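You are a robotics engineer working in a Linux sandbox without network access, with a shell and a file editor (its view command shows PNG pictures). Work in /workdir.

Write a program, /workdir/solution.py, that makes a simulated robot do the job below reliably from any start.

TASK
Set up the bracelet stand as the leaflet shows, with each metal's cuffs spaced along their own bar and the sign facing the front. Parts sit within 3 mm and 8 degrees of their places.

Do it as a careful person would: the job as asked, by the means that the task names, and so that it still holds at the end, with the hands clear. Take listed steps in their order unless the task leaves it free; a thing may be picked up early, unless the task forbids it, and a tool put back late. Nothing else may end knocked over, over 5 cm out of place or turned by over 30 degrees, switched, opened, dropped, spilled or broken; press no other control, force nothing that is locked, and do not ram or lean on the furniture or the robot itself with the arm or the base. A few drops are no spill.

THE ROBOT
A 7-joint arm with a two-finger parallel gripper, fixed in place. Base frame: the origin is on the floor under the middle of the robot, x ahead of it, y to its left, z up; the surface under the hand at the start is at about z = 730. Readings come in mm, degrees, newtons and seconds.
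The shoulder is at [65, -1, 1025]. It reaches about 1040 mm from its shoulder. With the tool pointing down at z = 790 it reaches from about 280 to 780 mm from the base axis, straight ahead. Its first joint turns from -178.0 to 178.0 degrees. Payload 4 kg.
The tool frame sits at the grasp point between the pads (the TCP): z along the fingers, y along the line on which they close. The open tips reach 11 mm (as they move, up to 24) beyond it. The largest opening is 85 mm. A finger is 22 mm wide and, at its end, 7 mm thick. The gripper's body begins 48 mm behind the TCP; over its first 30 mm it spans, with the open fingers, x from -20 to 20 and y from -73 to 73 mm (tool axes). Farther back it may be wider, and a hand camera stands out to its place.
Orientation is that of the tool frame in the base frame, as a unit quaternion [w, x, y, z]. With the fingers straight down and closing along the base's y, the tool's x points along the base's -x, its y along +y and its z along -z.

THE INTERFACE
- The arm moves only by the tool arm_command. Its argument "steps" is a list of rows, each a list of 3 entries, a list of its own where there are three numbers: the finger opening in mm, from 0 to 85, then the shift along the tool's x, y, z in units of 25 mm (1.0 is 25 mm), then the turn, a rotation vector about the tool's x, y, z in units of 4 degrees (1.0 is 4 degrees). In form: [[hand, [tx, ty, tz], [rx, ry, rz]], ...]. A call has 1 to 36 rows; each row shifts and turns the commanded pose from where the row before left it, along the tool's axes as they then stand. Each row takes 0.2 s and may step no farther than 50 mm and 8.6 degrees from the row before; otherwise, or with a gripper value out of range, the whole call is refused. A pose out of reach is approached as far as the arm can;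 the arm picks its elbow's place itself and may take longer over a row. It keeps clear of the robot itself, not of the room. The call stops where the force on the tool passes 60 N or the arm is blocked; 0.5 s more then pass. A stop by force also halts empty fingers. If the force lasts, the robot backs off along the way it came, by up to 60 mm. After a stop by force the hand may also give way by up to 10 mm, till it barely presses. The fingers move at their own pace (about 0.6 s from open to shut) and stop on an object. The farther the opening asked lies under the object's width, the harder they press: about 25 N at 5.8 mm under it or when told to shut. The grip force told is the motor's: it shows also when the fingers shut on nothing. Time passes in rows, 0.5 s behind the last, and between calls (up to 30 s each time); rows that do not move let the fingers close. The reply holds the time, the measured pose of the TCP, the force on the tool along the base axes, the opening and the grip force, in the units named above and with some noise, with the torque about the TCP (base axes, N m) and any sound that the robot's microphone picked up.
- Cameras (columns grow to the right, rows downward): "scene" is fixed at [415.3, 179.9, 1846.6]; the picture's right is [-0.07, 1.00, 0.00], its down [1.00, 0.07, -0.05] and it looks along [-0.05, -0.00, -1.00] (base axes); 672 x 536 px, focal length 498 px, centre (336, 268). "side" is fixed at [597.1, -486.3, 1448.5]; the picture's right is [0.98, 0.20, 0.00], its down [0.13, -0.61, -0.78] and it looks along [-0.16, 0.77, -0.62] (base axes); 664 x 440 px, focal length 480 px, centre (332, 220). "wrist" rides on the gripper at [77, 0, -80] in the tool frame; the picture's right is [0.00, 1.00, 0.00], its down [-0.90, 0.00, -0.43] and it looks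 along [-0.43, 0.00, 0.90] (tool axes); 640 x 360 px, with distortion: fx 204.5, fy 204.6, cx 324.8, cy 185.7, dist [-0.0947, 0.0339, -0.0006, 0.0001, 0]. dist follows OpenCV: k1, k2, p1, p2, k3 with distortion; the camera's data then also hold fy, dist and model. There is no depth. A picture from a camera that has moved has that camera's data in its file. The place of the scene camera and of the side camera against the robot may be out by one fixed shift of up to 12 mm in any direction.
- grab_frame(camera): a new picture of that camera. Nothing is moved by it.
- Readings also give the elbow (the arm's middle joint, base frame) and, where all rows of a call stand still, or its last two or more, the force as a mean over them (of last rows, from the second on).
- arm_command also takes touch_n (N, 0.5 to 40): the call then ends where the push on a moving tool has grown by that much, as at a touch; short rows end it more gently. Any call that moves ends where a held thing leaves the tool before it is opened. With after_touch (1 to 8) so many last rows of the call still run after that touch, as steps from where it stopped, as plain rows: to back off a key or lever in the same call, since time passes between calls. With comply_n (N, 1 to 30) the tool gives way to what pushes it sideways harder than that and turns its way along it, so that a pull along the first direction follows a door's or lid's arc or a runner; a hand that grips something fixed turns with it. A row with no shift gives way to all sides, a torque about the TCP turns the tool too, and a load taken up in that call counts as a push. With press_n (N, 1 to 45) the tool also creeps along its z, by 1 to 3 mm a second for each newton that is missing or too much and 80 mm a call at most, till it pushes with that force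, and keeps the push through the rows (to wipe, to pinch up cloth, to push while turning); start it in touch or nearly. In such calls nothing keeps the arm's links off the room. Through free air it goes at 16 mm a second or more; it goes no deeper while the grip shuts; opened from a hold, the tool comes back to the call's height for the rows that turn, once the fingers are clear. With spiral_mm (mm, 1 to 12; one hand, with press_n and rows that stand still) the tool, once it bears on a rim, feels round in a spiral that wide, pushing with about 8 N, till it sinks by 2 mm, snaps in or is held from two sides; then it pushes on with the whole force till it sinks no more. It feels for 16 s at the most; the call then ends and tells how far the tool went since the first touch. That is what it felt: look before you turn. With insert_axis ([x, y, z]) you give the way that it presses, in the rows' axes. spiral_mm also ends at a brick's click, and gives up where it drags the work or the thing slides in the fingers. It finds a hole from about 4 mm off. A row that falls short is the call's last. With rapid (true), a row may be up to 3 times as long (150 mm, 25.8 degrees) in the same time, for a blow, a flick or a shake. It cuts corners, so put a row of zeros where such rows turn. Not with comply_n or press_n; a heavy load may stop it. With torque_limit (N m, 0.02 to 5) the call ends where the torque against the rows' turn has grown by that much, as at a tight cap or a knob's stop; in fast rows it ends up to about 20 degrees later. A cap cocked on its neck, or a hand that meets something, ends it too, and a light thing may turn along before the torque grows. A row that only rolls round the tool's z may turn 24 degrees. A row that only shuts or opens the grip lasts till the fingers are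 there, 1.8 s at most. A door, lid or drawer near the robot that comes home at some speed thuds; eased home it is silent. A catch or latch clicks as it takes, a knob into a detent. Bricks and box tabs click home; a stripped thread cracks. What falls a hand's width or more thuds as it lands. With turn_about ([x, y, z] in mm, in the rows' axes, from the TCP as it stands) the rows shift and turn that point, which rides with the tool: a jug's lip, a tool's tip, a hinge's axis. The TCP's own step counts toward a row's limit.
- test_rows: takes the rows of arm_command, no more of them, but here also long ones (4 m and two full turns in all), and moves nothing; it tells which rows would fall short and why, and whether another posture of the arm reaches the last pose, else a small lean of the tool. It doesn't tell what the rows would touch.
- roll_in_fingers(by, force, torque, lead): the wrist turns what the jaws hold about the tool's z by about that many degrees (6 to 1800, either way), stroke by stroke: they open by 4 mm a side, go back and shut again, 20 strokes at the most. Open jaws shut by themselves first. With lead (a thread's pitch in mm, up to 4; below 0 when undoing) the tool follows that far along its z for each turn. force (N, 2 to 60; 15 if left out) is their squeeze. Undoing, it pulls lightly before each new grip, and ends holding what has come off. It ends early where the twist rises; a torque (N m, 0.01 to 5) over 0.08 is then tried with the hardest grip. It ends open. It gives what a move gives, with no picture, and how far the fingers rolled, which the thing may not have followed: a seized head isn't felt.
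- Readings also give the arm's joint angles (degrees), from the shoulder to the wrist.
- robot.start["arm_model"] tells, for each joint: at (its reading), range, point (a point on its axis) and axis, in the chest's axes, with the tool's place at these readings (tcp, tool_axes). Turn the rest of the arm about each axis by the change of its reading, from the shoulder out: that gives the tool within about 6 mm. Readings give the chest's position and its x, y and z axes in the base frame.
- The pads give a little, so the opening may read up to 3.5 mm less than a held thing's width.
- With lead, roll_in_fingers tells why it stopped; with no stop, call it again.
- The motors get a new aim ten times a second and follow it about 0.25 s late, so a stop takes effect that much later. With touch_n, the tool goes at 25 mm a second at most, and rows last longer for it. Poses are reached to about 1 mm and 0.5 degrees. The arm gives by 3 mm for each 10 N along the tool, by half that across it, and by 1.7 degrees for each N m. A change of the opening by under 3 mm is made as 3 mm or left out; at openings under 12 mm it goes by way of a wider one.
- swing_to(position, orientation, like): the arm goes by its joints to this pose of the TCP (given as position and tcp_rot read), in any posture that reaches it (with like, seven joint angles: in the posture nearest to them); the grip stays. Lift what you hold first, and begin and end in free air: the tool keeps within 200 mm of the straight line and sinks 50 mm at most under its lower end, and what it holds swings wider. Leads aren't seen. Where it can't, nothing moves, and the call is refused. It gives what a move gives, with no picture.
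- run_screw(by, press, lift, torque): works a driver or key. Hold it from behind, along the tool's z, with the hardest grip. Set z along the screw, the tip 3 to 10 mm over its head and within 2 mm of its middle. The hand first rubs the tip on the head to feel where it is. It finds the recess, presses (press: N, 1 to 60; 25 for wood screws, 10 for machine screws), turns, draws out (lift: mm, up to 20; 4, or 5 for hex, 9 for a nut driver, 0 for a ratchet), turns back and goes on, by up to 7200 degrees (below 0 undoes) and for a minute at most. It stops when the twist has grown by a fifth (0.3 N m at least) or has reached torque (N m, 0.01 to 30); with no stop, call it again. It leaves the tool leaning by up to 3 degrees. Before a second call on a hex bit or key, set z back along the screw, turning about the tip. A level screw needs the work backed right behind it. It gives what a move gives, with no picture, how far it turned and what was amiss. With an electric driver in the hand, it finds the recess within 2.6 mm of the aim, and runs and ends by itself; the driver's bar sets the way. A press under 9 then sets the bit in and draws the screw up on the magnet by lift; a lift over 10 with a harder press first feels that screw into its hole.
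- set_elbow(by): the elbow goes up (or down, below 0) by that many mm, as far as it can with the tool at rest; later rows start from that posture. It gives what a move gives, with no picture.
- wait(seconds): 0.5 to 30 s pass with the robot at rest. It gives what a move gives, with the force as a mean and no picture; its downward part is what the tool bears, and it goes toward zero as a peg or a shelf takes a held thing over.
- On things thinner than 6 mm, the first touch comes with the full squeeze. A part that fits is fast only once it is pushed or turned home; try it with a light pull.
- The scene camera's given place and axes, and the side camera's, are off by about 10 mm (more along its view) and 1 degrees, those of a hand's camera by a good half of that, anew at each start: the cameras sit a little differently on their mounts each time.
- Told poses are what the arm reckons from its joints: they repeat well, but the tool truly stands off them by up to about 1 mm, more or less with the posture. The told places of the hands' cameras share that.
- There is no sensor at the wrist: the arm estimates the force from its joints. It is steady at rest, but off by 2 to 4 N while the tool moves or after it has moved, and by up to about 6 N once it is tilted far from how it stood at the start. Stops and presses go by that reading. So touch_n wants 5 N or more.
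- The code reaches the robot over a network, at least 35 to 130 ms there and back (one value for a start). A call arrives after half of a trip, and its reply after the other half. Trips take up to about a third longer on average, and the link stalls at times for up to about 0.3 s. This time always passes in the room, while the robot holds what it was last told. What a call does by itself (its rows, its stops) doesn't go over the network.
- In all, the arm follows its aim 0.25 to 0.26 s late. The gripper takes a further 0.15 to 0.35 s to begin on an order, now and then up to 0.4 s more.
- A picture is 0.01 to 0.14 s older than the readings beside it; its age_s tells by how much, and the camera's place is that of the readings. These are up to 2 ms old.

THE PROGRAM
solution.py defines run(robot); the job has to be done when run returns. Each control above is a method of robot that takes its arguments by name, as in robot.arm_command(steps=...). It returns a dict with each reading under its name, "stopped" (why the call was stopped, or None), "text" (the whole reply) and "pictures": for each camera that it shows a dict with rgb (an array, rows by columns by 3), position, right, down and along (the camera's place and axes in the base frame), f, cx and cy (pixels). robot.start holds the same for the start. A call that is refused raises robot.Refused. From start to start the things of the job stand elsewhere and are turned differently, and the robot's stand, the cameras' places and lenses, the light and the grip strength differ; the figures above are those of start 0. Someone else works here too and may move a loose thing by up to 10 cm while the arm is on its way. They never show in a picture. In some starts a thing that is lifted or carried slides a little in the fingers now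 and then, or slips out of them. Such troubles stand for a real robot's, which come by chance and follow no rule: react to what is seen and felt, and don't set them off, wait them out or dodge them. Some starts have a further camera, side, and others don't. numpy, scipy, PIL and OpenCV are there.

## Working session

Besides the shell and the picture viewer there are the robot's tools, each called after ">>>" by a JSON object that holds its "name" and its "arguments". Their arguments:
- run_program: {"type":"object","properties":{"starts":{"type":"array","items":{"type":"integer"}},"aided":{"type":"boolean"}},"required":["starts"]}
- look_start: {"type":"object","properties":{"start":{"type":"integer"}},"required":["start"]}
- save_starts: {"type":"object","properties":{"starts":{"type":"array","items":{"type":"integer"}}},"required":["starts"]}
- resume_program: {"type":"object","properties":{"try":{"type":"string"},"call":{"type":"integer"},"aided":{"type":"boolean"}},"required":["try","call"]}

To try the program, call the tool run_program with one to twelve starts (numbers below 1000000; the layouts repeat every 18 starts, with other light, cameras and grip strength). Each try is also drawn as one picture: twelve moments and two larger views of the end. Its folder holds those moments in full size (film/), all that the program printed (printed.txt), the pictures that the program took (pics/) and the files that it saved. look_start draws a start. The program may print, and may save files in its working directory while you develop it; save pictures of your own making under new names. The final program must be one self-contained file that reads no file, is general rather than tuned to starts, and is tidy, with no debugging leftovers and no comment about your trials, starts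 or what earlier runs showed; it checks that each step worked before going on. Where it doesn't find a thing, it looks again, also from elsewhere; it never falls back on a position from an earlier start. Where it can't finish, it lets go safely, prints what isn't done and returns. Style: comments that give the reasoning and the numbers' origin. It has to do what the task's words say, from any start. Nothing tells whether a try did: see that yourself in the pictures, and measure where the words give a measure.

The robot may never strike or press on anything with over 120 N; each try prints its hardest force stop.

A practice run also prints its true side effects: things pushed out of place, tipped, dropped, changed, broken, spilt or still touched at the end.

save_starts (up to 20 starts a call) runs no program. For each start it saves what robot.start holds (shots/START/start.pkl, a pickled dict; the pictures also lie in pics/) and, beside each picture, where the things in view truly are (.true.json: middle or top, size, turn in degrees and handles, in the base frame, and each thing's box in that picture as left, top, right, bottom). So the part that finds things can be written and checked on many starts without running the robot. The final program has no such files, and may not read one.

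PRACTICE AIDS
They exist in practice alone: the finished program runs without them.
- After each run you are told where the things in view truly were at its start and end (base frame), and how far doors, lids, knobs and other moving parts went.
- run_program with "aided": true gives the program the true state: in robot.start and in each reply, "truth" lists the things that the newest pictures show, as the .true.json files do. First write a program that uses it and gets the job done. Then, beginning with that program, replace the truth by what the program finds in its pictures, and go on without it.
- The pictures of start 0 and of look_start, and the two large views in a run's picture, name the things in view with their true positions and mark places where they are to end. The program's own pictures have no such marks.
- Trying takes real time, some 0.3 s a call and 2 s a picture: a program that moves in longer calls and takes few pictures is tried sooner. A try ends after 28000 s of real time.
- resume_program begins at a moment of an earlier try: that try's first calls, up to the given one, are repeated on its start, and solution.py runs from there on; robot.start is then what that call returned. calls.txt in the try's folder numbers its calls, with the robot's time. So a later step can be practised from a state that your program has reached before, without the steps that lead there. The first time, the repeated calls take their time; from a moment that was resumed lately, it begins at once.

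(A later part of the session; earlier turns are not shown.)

```bash
cd /workdir && ls -la . src && cat src/a_geometry.py src/b_kit.py
```

```text
.:
total 96
drwxr-xr-x  8 agent agent 4096 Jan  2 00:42 .
drwxr-xr-x 22 root  root  4096 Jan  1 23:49 ..
-rw-r--r--  1 agent agent 1683 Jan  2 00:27 cal7.pkl
-rw-r--r--  1 agent agent  680 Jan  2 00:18 exp1.py
-rw-r--r--  1 agent agent 1589 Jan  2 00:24 exp2.py
-rw-r--r--  1 agent agent 1043 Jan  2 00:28 exp3.py
-rw-r--r--  1 agent agent 2016 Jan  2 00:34 exp4.py
-rw-r--r--  1 agent agent 3337 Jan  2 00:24 lib0.py
-rw-r--r--  1 agent agent 1197 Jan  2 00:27 m1.py
-rw-r--r--  1 agent agent  646 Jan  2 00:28 m2.py
-rw-r--r--  1 agent agent  558 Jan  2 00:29 m3.py
-rw-r--r--  1 agent agent 1506 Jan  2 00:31 m4.py
-rw-r--r--  1 agent agent 2976 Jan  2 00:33 m5.py
-rw-r--r--  1 agent agent 6268 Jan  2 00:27 meas.py
-rw-r--r--  1 agent agent  632 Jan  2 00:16 mont.py
drwxr-xr-x  2 agent agent 4096 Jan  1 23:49 pics
drwxr-xr-x  8 agent agent 4096 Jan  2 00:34 runs
drwxr-xr-x 20 agent agent 4096 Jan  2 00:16 shots
-rw-r--r--  1 agent agent 5353 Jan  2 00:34 solution.py
drwxr-xr-x  2 agent agent 4096 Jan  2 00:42 src
drwxr-xr-x  3 agent agent 4096 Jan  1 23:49 start0
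drwxr-xr-x  2 agent agent 4096 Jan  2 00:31 v

src:
total 44
drwxr-xr-x 2 agent agent  4096 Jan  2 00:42 .
drwxr-xr-x 8 agent agent  4096 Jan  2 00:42 ..
-rw-r--r-- 1 agent agent  8138 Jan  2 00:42 a_geometry.py
-rw-r--r-- 1 agent agent  8113 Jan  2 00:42 b_kit.py
-rw-r--r-- 1 agent agent 11051 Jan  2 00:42 c_vision.py
-rw-r--r-- 1 agent agent  5611 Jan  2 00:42 d_arm.py
"""Sets up the bracelet stand in the order of its leaflet.

Everything is planned in the stand's frame: the origin lies on top of the base board, midway
between its two long slots; u runs to the right (to the cuff racks), v to the back (to the
leaflet), z up. Lengths are in mm, angles in degrees, poses are 4 x 4 matrices.

The sizes of the kit were measured by triangulation in hand-camera pictures; the places of the
parts on the finished stand are read off the leaflet. Where the kit lies, how the hand camera sits
on its mount and where each part is are found anew, by fitting these shapes to edges in pictures.
"""
import functools
import itertools

import cv2
import numpy as np
from scipy.spatial.transform import Rotation


class Trouble(Exception):
    """A step did not go as it should; the text says what was seen or felt."""


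# ---------------------------------------------------------------- poses

X, Y, Z = np.eye(3)


def pose(position=(0, 0, 0), rotation=np.eye(3)):
    T = np.eye(4)
    T[:3, :3], T[:3, 3] = rotation, position
    return T


def shift(x, y, z):
    return pose((x, y, z))


def up(height):
    return shift(0, 0, height)


def turn(axis, degrees):
    return pose(rotation=cv2.Rodrigues(np.radians(degrees) * np.asarray(axis, float))[0])


def inverse(T):
    return pose(-T[:3, :3].T @ T[:3, 3], T[:3, :3].T)


def apply(T, points):
    return np.asarray(points, float) @ T[:3, :3].T + T[:3, 3]


def from_twist(twist):
    """The pose for three shifts and a rotation vector in degrees."""
    return shift(*twist[:3]) @ turn(twist[3:], 1)


def to_twist(T):
    return np.r_[T[:3, 3], np.degrees(Rotation.from_matrix(T[:3, :3]).as_rotvec())]


def apart(A, B):
    """Distance and angle between two poses."""
    twist = to_twist(inverse(A) @ B)
    return np.linalg.norm(twist[:3]), np.linalg.norm(twist[3:])


def between(A, B, share):
    return A @ from_twist(share * to_twist(inverse(A) @ B))


def unit(vectors):
    return vectors / (np.linalg.norm(vectors, axis=-1, keepdims=True) + 1e-9)


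def heading(degrees, elevation=0):
    a, e = np.radians([degrees, elevation])
    return np.array([np.cos(a) * np.cos(e), np.sin(a) * np.cos(e), np.sin(e)])


def hand_down(yaw, tilt=0, roll=0):
    """Fingers down with the camera's side towards yaw; tilt swings the tips to that side."""
    return turn(Z, yaw) @ turn(X, 180) @ turn(Y, tilt) @ turn(X, roll)


# ---------------------------------------------------------------- shapes

class Solid:
    """A box, or a cylinder about its z; serves to tell what is hidden and what is in the way."""

    def __init__(self, T, half, is_round=False):
        self.T, self.half, self.is_round = T, np.asarray(half, float), is_round
        self.radius = np.linalg.norm(self.half)

    def moved(self, T):
        return Solid(T @ self.T, self.half, self.is_round)

    def local(self, points):
        return (points - self.T[:3, 3]) @ self.T[:3, :3]

    def distance(self, points):
        p = np.abs(self.local(points))
        if self.is_round:
            out = np.c_[np.hypot(p[:, 0], p[:, 1]), p[:, 2]] - self.half[1:]
        else:
            out = p - self.half
        return np.linalg.norm(np.maximum(out, 0), axis=1) + np.minimum(out.max(axis=1), 0)

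    def hides(self, points, eye, grow):
        """Which of the points this solid, grown by so many mm, hides from the eye."""
        half = np.maximum(self.half + grow, 0.2)
        p = self.local(points)
        ray = self.local(eye) - p + 1e-9
        a, b = (-half - p) / ray, (half - p) / ray
        enter, leave = np.minimum(a, b).max(axis=1), np.maximum(a, b).min(axis=1)
        if self.is_round:
            square = (ray[:, :2] ** 2).sum(axis=1)
            middle = -(p[:, :2] * ray[:, :2]).sum(axis=1) / square
            spread = middle ** 2 - ((p[:, :2] ** 2).sum(axis=1) - half[0] ** 2) / square
            spread = np.sqrt(np.maximum(spread, 0))
            enter, leave = np.maximum(enter, middle - spread), np.minimum(leave, middle + spread)
        return (enter < leave) & (leave > 0) & (enter < 1)

    def skin(self, spacing):
        """Points all over the surface."""
        counts = np.ceil(2 * self.half / spacing).astype(int) + 1 + self.is_round
        grid = np.stack(np.meshgrid(*[np.linspace(-1, 1, n) for n in counts]), -1).reshape(-1, 3)
        grid = grid[np.abs(grid).max(axis=1) > 0.999]
        if self.is_round:
            grid[:, :2] = unit(grid[:, :2]) * np.abs(grid[:, :2]).max(axis=1, keepdims=True)
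        return apply(self.T, grid * self.half)


def box(centre, size):
    return Solid(pose(centre), np.divide(size, 2))


def cylinder(centre, radius, length, along_x=False):
    return Solid(pose(centre) @ turn(Y, 90 * along_x), (radius, radius, length / 2), True)


def link(a, b, thickness, width):
    """A box between two points (y, z), so wide along x."""
    dy, dz = np.subtract(b, a)
    T = shift(0, *np.add(a, b) / 2) @ turn(X, np.degrees(np.arctan2(dz, dy)))
    return Solid(T, (width / 2, np.hypot(dy, dz) / 2, thickness / 2))


def edge(a, b, normal_1, normal_2, crease, polarity=0, spacing=2.5):
    """Rows of: point, direction, the two faces' normals, whether it shows as a crease, polarity."""
    a, b = np.asarray(a, float), np.asarray(b, float)
    length = np.linalg.norm(b - a)
    count = max(1, int(length / spacing))
    points = a + np.outer((np.arange(count) + 0.5) / count, b - a)
    rest = np.r_[(b - a) / length, normal_1, normal_2, crease, polarity]
    return np.c_[points, np.tile(rest, (count, 1))]


def prism_edges(outline, width, creases=True, spacing=2.5):
    """Edges of an anticlockwise outline in (y, z) that is drawn out along x."""
    corners = np.c_[np.zeros(len(outline)), outline]
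    following = np.roll(corners, -1, axis=0)
    normals = unit(np.cross(following - corners, X))
    half, rows = X * width / 2, []
    for a, b, normal, before in zip(corners, following, normals, np.roll(normals, 1, axis=0)):
        rows += [edge(a + s * half, b + s * half, normal, s * X, creases, 0, spacing)
                 for s in (-1, 1)]
        rows.append(edge(a - half, a + half, normal, before, creases and normal @ before < 0.8,
                         0, spacing))
    return np.vstack(rows)


def moved_edges(T, rows):
    turned = [rows[:, k:k + 3] @ T[:3, :3].T for k in (3, 6, 9)]
    return np.hstack([apply(T, rows[:, :3]), *turned, rows[:, 12:]])


def box_edges(centre, size, spacing=2.5):
    outline = np.array([(-1, -1), (1, -1), (1, 1), (-1, 1)]) * np.divide(size[1:], 2)
    return moved_edges(pose(centre), prism_edges(outline, size[0], spacing=spacing))


def lathe_edges(profile, spacing=2.5, facets=28):
    """Edges of a profile of (radius, z), given anticlockwise, that is spun about z."""
    corners = np.array([(r, 0, z) for r, z in profile], float)
    normals = unit(np.cross(Y, np.diff(corners, axis=0)))
    back, on = (turn(Z, s * 180 / facets)[:3, :3] for s in (-1, 1))
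    rows = []
    for k, normal in enumerate(normals):
        if abs(normal[0]) > 0.1:
            rows.append(edge(corners[k], corners[k + 1], back @ normal, on @ normal, False, 0,
                             spacing))
        if k and corners[k, 0] > 0:
            rows.append(edge(corners[k] - Y / 2, corners[k] + Y / 2, normal, normals[k - 1],
                             normal @ normals[k - 1] < 0.5))
    rows = np.vstack(rows)
    return np.vstack([moved_edges(turn(Z, 360 * k / facets), rows) for k in range(facets)])


def flat_edges(centre, size, polarity, spacing):
    """A level rectangle that is redder (+1) or less red (-1) inside than around it."""
    c = [np.add(centre, (a * size[0] / 2, b * size[1] / 2, 0))
         for a, b in ((-1, -1), (1, -1), (1, 1), (-1, 1))]
    return np.vstack([edge(c[k - 1], c[k], Z, Z, True, polarity, spacing) for k in range(4)])


class Shape:
    def __init__(self, edges, solids, twins=(np.eye(4),)):
        """twins are the turns that leave the shape as it looks."""
        self.edges, self.solids, self.twins = np.vstack(edges), solids, twins
        self.skin = np.vstack([s.skin(max(6, s.radius / 12)) for s in solids])


# ---------------------------------------------------------------- the kit

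MAT_Z, TABLE_Z = -18, -27
TABLE_HEIGHT = 730                                   # in the robot's frame, as the task gives it
MAT = ((35, 30, MAT_Z), (860, 320))                  # middle of the top, size
BOARD = ((35, -10, 0), (320, 210))
SLOT_U, SLOT_SIZE = 100, (10, 121)
SIGN_V, SIGN_SLOT_SIZE = -103.7, (141.4, 7)
HOLE, HOLE_SIZE = (160, -40), (14.8, 14.8)
TAB_DEPTH, PEG_DEPTH, SIGN_DEPTH = 13.5, 13, 12
NOTCHES = ((-62, 55), (0, 85), (62, 115))            # v and z of their floors, front to back
BAR_RADIUS, BAR_END = 12, 12
CUFF_RADIUS, CUFF_WALL, CUFF_WIDTH = 29, 1.8, 13
CUFF_PLACES = (-55, 0, 55)                           # along the bar, from the view "from above"
CUFF_METALS = ("copper", "brass", "aluminium")       # front to back, as the leaflet shows
FLANGE_TOP, RING_HEIGHT = 10, 8
RACK_V, RACK_U, RAIL_TOP = (-70, 30, 130), (246, 424), 44
RACK_PLACES = (287, 335, 383)
SIDE_HOLDERS = ((-329, 70), (-377, 70))
SIGN_HOLDER = (-237, -102)
HALF_TURN = (np.eye(4), turn(Z, 180))


def side_shape():
    outline = [(-85, 0), (-60, 0), (-60, -TAB_DEPTH), (60, -TAB_DEPTH), (60, 0), (85, 0)]
    solids = [box((0, 0, -TAB_DEPTH / 2), (9, 120, TAB_DEPTH))]
    for (v, floor), (front, back) in zip(NOTCHES[::-1], ((31, 85), (-31, 31), (-85, -31))):
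        top = floor + 15
        outline += [(back, top), (v + 9, top), (v + 6.5, top - 2.5), (v + 6.5, floor),
                    (v - 6.5, floor), (v - 6.5, top - 2.5), (v - 9, top), (front, top)]
        solids += [link((front, floor / 2), (back, floor / 2), floor, 9),
                   link((front, floor + 7.5), (v - 8, floor + 7.5), 15, 9),
                   link((v + 8, floor + 7.5), (back, floor + 7.5), 15, 9)]
    return Shape([prism_edges(outline, 9)], solids)


def bar_shape():
    velvet = lathe_edges([(0, -94), (BAR_RADIUS, -94), (BAR_RADIUS, 94), (0, 94)], 5)
    ends = [((s * 103, 0, 0), (18, BAR_END, BAR_END)) for s in (-1, 1)]
    return Shape([moved_edges(turn(Y, 90), velvet)] + [box_edges(*end, 2) for end in ends],
                 [cylinder((0, 0, 0), BAR_RADIUS, 188, True)] + [box(*end) for end in ends],
                 [half @ turn(X, roll) for half in HALF_TURN for roll in (0, 90, 180, 270)])


def cuff_shape():
    def arc(radius, count):                          # the gap at the bottom spans 64 degrees
        angles = np.radians(np.linspace(-58, 238, count))
        return radius * np.c_[np.cos(angles), np.sin(angles)]

    outline = np.vstack([arc(CUFF_RADIUS, 45), arc(CUFF_RADIUS - CUFF_WALL, 45)[::-1]])
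    middle = arc(CUFF_RADIUS - CUFF_WALL / 2, 15)
    solids = [link(a, b, 1.2, CUFF_WIDTH) for a, b in zip(middle, middle[1:])]
    return Shape([prism_edges(outline, CUFF_WIDTH, creases=False)], solids, HALF_TURN)


def post_shape():
    profile = [(0, 0), (14.6, 0), (14.6, FLANGE_TOP), (8.3, FLANGE_TOP), (8.3, 40), (2, 62), (0, 62)]
    peg = ((0, 0, -PEG_DEPTH / 2), (13.8, 13.8, PEG_DEPTH))
    return Shape([lathe_edges(profile), box_edges(*peg, 1.2)],
                 [box(*peg), cylinder((0, 0, 5), 14.6, 10), cylinder((0, 0, 25), 8.3, 30),
                  cylinder((0, 0, 45), 5.4, 10), cylinder((0, 0, 56), 2, 12)],
                 [turn(Z, angle) for angle in (0, 90, 180, 270)])


def ring_shape():
    low, high = -RING_HEIGHT / 2, RING_HEIGHT / 2
    edges = lathe_edges([(9, low), (11, low), (11, high), (9, high), (9, low), (11, low)])
    edges[:, 12] = False                             # on polished metal only outlines can be trusted
    corners = [10 * heading(angle)[:2] for angle in range(0, 361, 45)]
    walls = [link(a, b, 1.2, RING_HEIGHT).moved(turn(Y, 90)) for a, b in zip(corners, corners[1:])]
    return Shape([edges], walls, (np.eye(4), turn(X, 180)))


def fixture_shape():
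    """What is fixed: mat, board, racks and holders."""
    edges = [flat_edges(*MAT, -1, 10), flat_edges(*BOARD, 1, 5),
             flat_edges((0, SIGN_V, 0), SIGN_SLOT_SIZE, -1, 3),
             flat_edges((*HOLE, 0), HOLE_SIZE, -1, 2)]
    edges += [flat_edges((s * SLOT_U, 0, 0), SLOT_SIZE, -1, 3) for s in (-1, 1)]
    solids = [box(np.subtract(top, (0, 0, depth / 2)), (*size, depth))
              for (top, size), depth in ((MAT, 9), (BOARD, 18))]
    for v in RACK_V:
        solids += [box((u, v, 15), (8, 20, 66)) for u in RACK_U]
        solids.append(box((335, v, RAIL_TOP - 4), (170, 8, 8)))
        edges += [flat_edges((u, v, 48), (8, 20), 1, 3) for u in RACK_U]
        edges.append(flat_edges((335, v, RAIL_TOP), (170, 8), 1, 5))
    solids += [box((*place, -13), (21, 133, 10)) for place in SIDE_HOLDERS]
    solids += [box((*SIGN_HOLDER, -13), (153, 18, 10)), box((35, 152, -12), (26, 26, 12))]
    solids += [cylinder((u, 152, -16), 7.4, 4) for u in (110, 175)]
    edges.append(flat_edges((35, 152, -6), (25.6, 25.6), 1, 3))
    return Shape(edges, solids)


SIDE, BAR, CUFF, POST, RING = side_shape(), bar_shape(), cuff_shape(), post_shape(), ring_shape()
SIGN = Shape([box_edges((0, 0, 21), (140, 6, 42))], [box((0, 0, 21), (140, 6, 42))], HALF_TURN)
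FIXTURES = fixture_shape()

# The leaflet is an A3 card that leans back by 30 degrees; its origin is the middle of its foot.
LEAFLET = Shape([moved_edges(turn(X, 60), flat_edges((0, 148, 0), (420, 297), 0, 10))],
                [box((0, 148, -3), (420, 297, 6)).moved(turn(X, 60))])

# Only to be kept clear of: the table, the wall at its left end and the cloth behind the racks.
SURROUNDINGS = [box((0, 200, TABLE_Z - 20), (1200, 760, 40)), box((-570, 200, 300), (40, 900, 700)),
                box((440, 350, TABLE_Z + 20), (300, 190, 40))]


def over(area, u, v, margin=0):
    (middle_u, middle_v, _), (length, width) = area
    return (abs(u - middle_u) < length / 2 + margin) & (abs(v - middle_v) < width / 2 + margin)


def ground(u, v):
    return np.where(over(BOARD, u, v), 0, np.where(over(MAT, u, v), MAT_Z, TABLE_Z))


# ---------------------------------------------------------------- the hand

def tip_reach(opening):
    """How far the tips stand beyond the TCP: they swing on links of 57 mm."""
    return np.sqrt(57.15 ** 2 - (opening / 2 - 5) ** 2) - 33


@functools.lru_cache(maxsize=None)
def hand_solids(opening):
    """Fingers and palm in the tool frame, as measured in side views of the hand."""
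    pad, tip = opening / 2, tip_reach(opening)
    solids = [box((0, 0, -80), (42, 84, 40)), box((0, 0, -54), (30, 44, 12))]
    for s in (-1, 1):
        inner, outer = (s * (pad + 8), tip - 44), (s * (pad + 25.5), tip - 51)
        crank = (s * 60, -65 - 24 * (opening / 85) ** 1.2)
        solids += [box((0, s * (pad + 3.75), tip - 18.75), (22, 7.5, 37.5)),
                   box((0, s * (pad + 10.5), tip - 23), (15, 7, 35)),
                   link(inner, outer, 12, 28), link(outer, crank, 13, 32),
                   link((s * 13, -77), inner, 12, 39), cylinder((0, *inner), 6, 30, True),
                   cylinder((0, *outer), 6.3, 29, True), cylinder((0, *crank), 7, 32, True)]
    return solids


# Behind the palm: wrist, hand camera on its stalk, and two housings, all with some mm to spare.
WRIST = [cylinder((0, 0, -165), 42, 130), cylinder((0, 0, -295), 55, 130),
         box((83, 0, -98), (46, 40, 44)), box((52, 0, -120), (36, 24, 30)),
         box((58, 0, -158), (50, 104, 42)), box((-45, 0, -104), (32, 36, 42))]


@functools.lru_cache(maxsize=None)
def hand_skin(opening, spacing):
    return np.vstack([s.skin(spacing) for s in hand_solids(opening)]
                     + [s.skin(max(spacing, 12)) for s in WRIST])


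def clearance(points, solids, enough=20):
    """The least distance between the points and the solids, up to enough."""
    low, high = points.min(axis=0), points.max(axis=0)
    least = enough
    for solid in solids:
        middle, extent = solid.T[:3, 3], np.abs(solid.T[:3, :3]) @ solid.half + enough
        if np.all(middle + extent > low) and np.all(middle - extent < high):
            near = points[(np.abs(points - middle) < extent).all(axis=1)]
            if len(near):
                least = min(least, solid.distance(near).min())
    return least
```

```bash
cd /workdir && cat src/c_vision.py src/d_arm.py
```

```text
# ---------------------------------------------------------------- vision

def told_pose(picture):
    axes = np.column_stack([picture["right"], picture["down"], picture["along"]])
    return pose(picture["position"], Rotation.from_matrix(axes).as_matrix())


def sample(image, pixels):
    """The image at pixels, an array (..., 2) of any shape."""
    flat = np.clip(pixels.reshape(-1, 2), -9, 9999).astype(np.float32)
    grid = np.resize(flat, (-(-len(flat) // 1024) or 1, 1024, 2))
    values = cv2.remap(image, grid, None, cv2.INTER_LINEAR, borderMode=cv2.BORDER_REPLICATE)
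    return values.reshape(-1, *image.shape[2:])[:len(flat)].reshape(pixels.shape[:-1] + image.shape[2:])


class View:
    """A picture with its camera's pose, and the fingers that stood in front of it."""

    def __init__(self, picture, camera, fingers=()):
        self.picture, self.camera, self.fingers = picture, camera, fingers
        self.image = cv2.GaussianBlur(picture["rgb"].astype(np.float32), (0, 0), 0.7)

    @property
    def eye(self):
        return self.camera[:3, 3]

    def project(self, points):
        """Pixels of the points, and whether they lie in the picture."""
        c = self.picture
        local = (points - self.eye) @ self.camera[:3, :3]
        depth = np.maximum(local[..., 2], 1e-3)
        x, y = local[..., 0] / depth, local[..., 1] / depth
        k1, k2, p1, p2, k3 = c.get("dist", np.zeros(5))
        r = x * x + y * y
        scale = 1 + r * (k1 + r * (k2 + r * k3))
        column = c["cx"] + c["f"] * (x * scale + 2 * p1 * x * y + p2 * (r + 2 * x * x))
        row = c["cy"] + c.get("fy", c["f"]) * (y * scale + 2 * p2 * x * y + p1 * (r + 2 * y * y))
        rows, columns = self.image.shape[:2]
        inside = (depth > 15) & (r < 3) & (column > 4) & (column < columns - 5)
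        return np.stack([column, row], -1), inside & (row > 4) & (row < rows - 5)

    def unhidden(self, points, solids, finger_margin=1.0):
        """Which points are in plain sight. Solids shrink a little so as not to hide their own edges."""
        free = self.project(points)[1]
        rays = unit(points - self.eye)
        for group, grow in ((self.fingers, finger_margin), (solids, -0.5)):
            for solid in group:
                middle = solid.T[:3, 3] - self.eye
                aside = middle @ middle - np.maximum(rays @ middle, 0) ** 2
                test = free & (aside < (solid.radius + 2 * max(grow, 0)) ** 2)
                if test.any():
                    free[test] = ~solid.hides(points[test], self.eye, grow)
        return free

    def outline(self, shape, T):
        """The edge rows of the shape at T that face this camera as outlines or clear creases."""
        rows = shape.edges
        ray = unit(apply(inverse(T), self.eye) - rows[:, :3])
        a, b = (ray * rows[:, 6:9]).sum(axis=1), (ray * rows[:, 9:12]).sum(axis=1)
        shown = (a * b < 0) | ((rows[:, 12] > 0) & (np.minimum(a, b) > 0.25))
        end_on = np.abs((ray * rows[:, 3:6]).sum(axis=1)) > 0.96
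        return moved_edges(T, rows[shown & ~end_on])

    def across(self, rows):
        """Pixels of edge rows, and the directions along and across the edges in the picture."""
        pixels = self.project(rows[:, :3])[0]
        along = unit(self.project(rows[:, :3] + 0.2 * rows[:, 3:6])[0] - pixels)
        return pixels, along, along[:, ::-1] * (1, -1)

    def match(self, rows, reach):
        """Seeks the colour step within reach pixels across each edge point.

        Returns whether one was found, how many pixels off it lies, and by how many pixels the
        point moves towards it for a mm along u, v and z.
        """
        pixels, along, normal = self.across(rows)
        steps = np.arange(-reach - 1, reach + 1.01, 0.25)
        line = pixels[:, None] + steps[:, None] * normal[:, None]
        profile = sum(sample(self.image, line + k * along[:, None]) for k in (-1, 0, 1)) / 3
        slope, steps = profile[:, 4:] - profile[:, :-4], steps[2:-2]
        strength = np.linalg.norm(slope, axis=2) * (rows[:, 13:] * slope[..., 0] >= 0)
        inner = strength[:, 2:-2]
        peaks = inner * (inner >= strength[:, 1:-3]) * (inner >= strength[:, 3:-1])
        best = (peaks * np.exp(-0.5 * (steps[2:-2] / reach) ** 2)).argmax(axis=1)
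        each = np.arange(len(rows))
        a, b, c = (strength[each, best + k] for k in (0, 2, 4))
        offset = steps[best + 2] + 0.5 * np.clip(0.5 * (a - c) / np.minimum(a - 2 * b + c, -1e-6), -1, 1)
        gain = np.stack([((self.project(rows[:, :3] + 0.1 * axis)[0] - pixels) * normal).sum(axis=1)
                         for axis in (X, Y, Z)], axis=1) / 0.1
        return peaks[each, best] > 5, offset, gain   # grain alone makes steps of up to about 4

    def edge_field(self):
        """Edge direction at each pixel as (cos, sin) of twice its angle, faint edges scaled down."""
        dx, dy = (cv2.Sobel(self.image, cv2.CV_32F, *order, scale=1 / 8) for order in ((1, 0), (0, 1)))
        field = np.dstack([(dx * dx - dy * dy).sum(axis=2), 2 * (dx * dy).sum(axis=2)])
        return field / ((dx * dx + dy * dy).sum(axis=2, keepdims=True) + 40)

    def agreement(self, rows, offsets=np.zeros((1, 3))):
        """For each offset of the edges: summed agreement with the picture's, and the points seen."""
        _, _, normal = self.across(rows)
        doubled = np.c_[normal[:, 0] ** 2 - normal[:, 1] ** 2, 2 * normal[:, 0] * normal[:, 1]]
        pixels, inside = self.project(rows[:, :3] + offsets[:, None])
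        return ((sample(self.edge_field, pixels) * doubled).sum(axis=2) * inside).sum(axis=1), inside.sum(axis=1)


def twist_gain(points, gain, T):
    """Pixels per mm and per degree, for shifts along and turns about the axes of T."""
    lever = np.cross(points - T[:3, 3], gain)
    return np.c_[gain @ T[:3, :3], np.radians(lever @ T[:3, :3])]


def robust_step(gains, offsets, sigma, so_far, reach):
    """The step that best explains the offsets; sigma is how far each unknown may be from zero.

    Stray matches are weighted down. Errors along one edge are much alike, so a point counts as if
    it were good to one pixel only.
    """
    prior = 1 / np.square(sigma)
    step = np.zeros(len(prior))
    for scale in np.geomspace(reach, max(0.4, reach / 5), 6):
        weighted = gains.T / (1 + ((offsets - gains @ step) / scale) ** 2)
        step = np.linalg.solve(weighted @ gains + np.diag(prior), weighted @ offsets - prior * so_far)
    return step


def fit(shape, T, views, solids, sigma, axes=np.eye(4), reaches=(6, 4, 2.5, 1.5)):
    """Moves the shape from T onto the edges in the views.

    sigma tells how far it may be off along and about axes (given in the shape's frame). Returns the
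    pose, the share of its visible edge points that lie on edges, and their number.
    """
    start = T @ axes
    for reach in (*reaches, None):
        in_the_way = solids + [s.moved(T) for s in shape.solids]
        gains, offsets, seen = [np.zeros((0, 6))], [np.zeros(0)], 0
        for view in views:
            rows = view.outline(shape, T)
            rows = rows[view.unhidden(rows[:, :3], in_the_way)]
            if len(rows):
                found, offset, gain = view.match(rows, reach or 2.5)
                gains.append(twist_gain(rows[found, :3], gain[found], T @ axes))
                offsets.append(offset[found])
                seen += len(rows)
        gains, offsets = np.vstack(gains), np.concatenate(offsets)
        if reach:
            step = robust_step(gains, offsets, sigma, to_twist(inverse(start) @ T @ axes), reach)
            T = T @ axes @ from_twist(step) @ inverse(axes)
    return T, np.sum(np.abs(offsets) < 1) / max(seen, 1), seen


def scan(shape, rests, views, area, spacing, keep):
    """The best poses of a shape that rests on the ground within area (u0, u1, v0, v1).

    rests are its possible poses over a point of the ground. Its outline hardly changes within a
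    cell of 45 mm, so it is worked out once a cell and then slid about.
    """
    cell = np.arange(-22.5, 22.5, spacing) + spacing / 2
    slides = np.array([(a, b, 0) for a in cell for b in cell])
    results = []
    for u, v in itertools.product(np.arange(area[0] + 22.5, area[1] + 22.5, 45),
                                  np.arange(area[2] + 22.5, area[3] + 22.5, 45)):
        offsets = slides + np.outer(ground(u + slides[:, 0], v + slides[:, 1]) - ground(u, v), Z)
        middle = np.array([u, v, ground(u, v)], float)
        near = [view for view in views if view.unhidden(middle[None] + 10 * Z, [])[0]]
        near = sorted(near, key=lambda view: np.linalg.norm(view.eye - middle))[:3]
        for rest in rests if near else ():
            total, count = 0, 20                     # the 20 keeps scraps at the margin from winning
            for view in near:
                rows = view.outline(shape, pose(middle) @ rest)
                rows = rows[view.unhidden(rows[:, :3], [])]
                if len(rows):
                    score, seen = view.agreement(rows[::1 + len(rows) // 70], offsets)
                    total, count = total + score, count + seen
            if np.ndim(total):
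                best = np.argmax(total / count)
                results.append(((total / count)[best], pose(middle + offsets[best]) @ rest))
    chosen = []
    for _, T in sorted(results, key=lambda result: -result[0]):
        if len(chosen) < keep and all(d > 8 or a > 25 for d, a in (apart(T, c) for c in chosen)):
            chosen.append(T)
    return chosen


def find_mat(pictures):
    """The stand's frame to some mm, from the green mat as seen in the pictures, or None."""
    size = 4.0                                       # mm a pixel of the plan view
    x, y = np.meshgrid(*[np.arange(-1200, 1200, size)] * 2)
    plan = np.dstack([x, y, np.full_like(x, TABLE_HEIGHT + MAT_Z - TABLE_Z)])
    green = np.zeros(x.shape, np.float32)
    for picture in pictures:
        view = View(picture, told_pose(picture))
        pixels, inside = view.project(plan)
        r, g, b = np.moveaxis(sample(view.image, pixels) + 4, 2, 0)
        green += inside & (g > 1.14 * r) & (b > 0.72 * g) & (b < 1.3 * g)
    green = np.minimum(green, 1)
    a, b = np.meshgrid(*[np.arange(-135, 136) * size] * 2)

    def best_at(yaw):
        c, s = heading(yaw)[:2]
        u, v = a * c + b * s, b * c - a * s
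        bare = over(MAT, u, v) & ~over(BOARD, u, v)
        pattern = np.where(bare, 1, -1.0 * over(MAT, u, v, 25)).astype(np.float32) / np.float32(bare.sum())
        _, score, _, (column, row) = cv2.minMaxLoc(cv2.matchTemplate(green, pattern, cv2.TM_CCORR))
        return score, yaw, x[row + 135, column + 135], y[row + 135, column + 135]

    rough = max(best_at(yaw) for yaw in range(0, 360, 4))[1]
    score, yaw, x0, y0 = max(best_at(rough + d) for d in np.arange(-3, 3.1, 0.5))
    # Parts and the arm cover some of the mat, so well under all of it shows green.
    return shift(x0, y0, TABLE_HEIGHT - TABLE_Z) @ turn(Z, yaw) if score > 0.3 else None


# ---------------------------------------------------------------- the arm

def reading_pose(reading):
    w, x, y, z = reading["tcp_rot"]
    return pose(reading["position"], Rotation.from_quat([x, y, z, w]).as_matrix())


class Arm:
    """Kinematics and motion, in the robot's frame."""

    def __init__(self, robot):
        self.robot, self.reading = robot, robot.start
        model = robot.start["arm_model"]
        chest = pose(robot.start["chest position"], np.transpose(robot.start["chest axes"]))
        self.zero, self.limits = np.array(model["at"]), np.array(model["range"])
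        self.points = apply(chest, model["point"])
        self.axes = unit(np.array(model["axis"]) @ chest[:3, :3].T)
        axes = Rotation.from_matrix(np.transpose(model["tool_axes"])).as_matrix()
        self.tool_at_zero = chest @ pose(model["tcp"], axes)
        self.wrist_length = np.linalg.norm(self.points[5] - self.tool_at_zero[:3, 3])
        # Rows go on from the commanded pose, which no reply tells, so it is kept here.
        self.aim = reading_pose(robot.start)
        self.opening = 85

    @property
    def tool(self):
        return reading_pose(self.reading)

    @property
    def width(self):
        return self.reading["gripper_width"]

    def forward(self, joints):
        """The tool's pose at these joint angles, and a point and the direction of each axis."""
        T, points, axes = np.eye(4), [], []
        for point, axis, angle in zip(self.points, self.axes, joints - self.zero):
            points.append(apply(T, point))
            axes.append(T[:3, :3] @ axis)
            R = turn(axis, angle)[:3, :3]
            T = T @ pose(point - R @ point, R)
        return T @ self.tool_at_zero, np.array(points), np.array(axes)

    def solve(self, T):
        """Joint angles for T with the elbow up (third joint at zero), limits aside; or None."""
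        wrist = apply(T, (0, 0, -self.wrist_length)) - self.points[0]
        swing = np.degrees(np.arctan2(wrist[1], wrist[0]))
        yaw = np.degrees(np.arctan2(T[1, 1], T[0, 1])) + 90
        joints, free = np.array([swing, 30, 0, 90, 0, 60, yaw - swing]), [0, 1, 3, 4, 5, 6]
        for _ in range(25):
            now, points, axes = self.forward(joints)
            spin = cv2.Rodrigues(T[:3, :3] @ now[:3, :3].T)[0].ravel()
            error = np.r_[T[:3, 3] - now[:3, 3], 300 * spin]
            if np.linalg.norm(error) < 0.05:
                return (joints + 180) % 360 - 180
            J = np.vstack([np.cross(axes, now[:3, 3] - points).T, 300 * axes.T])[:, free]
            step = np.degrees(np.linalg.solve(J.T @ J + 50 * np.eye(6), J.T @ error))
            joints[free] += step * min(1, 25 / np.abs(step).max())
        return None

    def posture(self, T):
        """Joint angles for T if it is reached with room to spare, away from singular postures."""
        joints = self.solve(T)
        if joints is None:
            return None
        low, high = (self.limits + np.outer([10, 10, 0, 2.5, 60, 6, 15], (1, -1))).T
        low[3], low[5] = 22, 15                      # elbow and wrist stay bent
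        return joints if np.all((low <= joints) & (joints <= high)) else None

    def swing(self, T):
        x, y, z, w = Rotation.from_matrix(T[:3, :3]).as_quat().tolist()
        self.reading = self.robot.swing_to(position=T[:3, 3].tolist(), orientation=[w, x, y, z],
                                           like=self.solve(T).tolist())
        self.aim = self.tool if self.reading["stopped"] else T
        return self.reading["stopped"]

    def send(self, poses, **options):
        """One row for each pose. Returns why the arm stopped on the way, or None."""
        for first in range(0, len(poses), 36):
            path = [self.aim] + poses[first:first + 36]
            twists = [to_twist(inverse(a) @ b) for a, b in zip(path, path[1:])]
            rows = [[self.opening, (t[:3] / 25).tolist(), (t[3:] / 4).tolist()] for t in twists]
            self.reading = self.robot.arm_command(steps=rows, **options)
            self.aim = path[-1]
            if self.reading["stopped"]:
                # The commanded pose then lies on the rows' line, as far along as the tool got.
                line = [between(a, b, s) for a, b in zip(path, path[1:]) for s in np.linspace(0, 1, 9)]
                self.aim = min(line, key=lambda T: np.dot(apart(T, self.tool), (1, 3)))
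                if np.dot(apart(self.aim, self.tool), (1, 3)) > 5:
                    self.aim = self.tool
                return self.reading["stopped"]
        return None

    def follow(self, path, step, **options):
        """Goes through the poses of path by up to step mm a row, starting and ending gently."""
        path = [self.aim] + list(path)
        rows_needed = [max(d / step, a / min(7, step / 4), 1e-6)
                       for d, a in (apart(a, b) for a, b in zip(path, path[1:]))]
        marks = np.r_[0, np.cumsum(rows_needed)]
        ramp = 3 if step > 12 else 1
        count = next(n for n in itertools.count(1)
                     if sum(min(k + 1, n - k, ramp) for k in range(n)) >= marks[-1] * ramp)
        speeds = np.array([min(k + 1, count - k, ramp) for k in range(count)], float)
        poses = []
        for mark in np.cumsum(speeds) / speeds.sum() * marks[-1]:
            k = min(np.searchsorted(marks, mark), len(path) - 1) - 1
            poses.append(between(path[k], path[k + 1], (mark - marks[k]) / rows_needed[k]))
        return self.send(poses, **options)

    def set_fingers(self, opening):
        self.opening = float(opening)
        return self.send([self.aim])
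```

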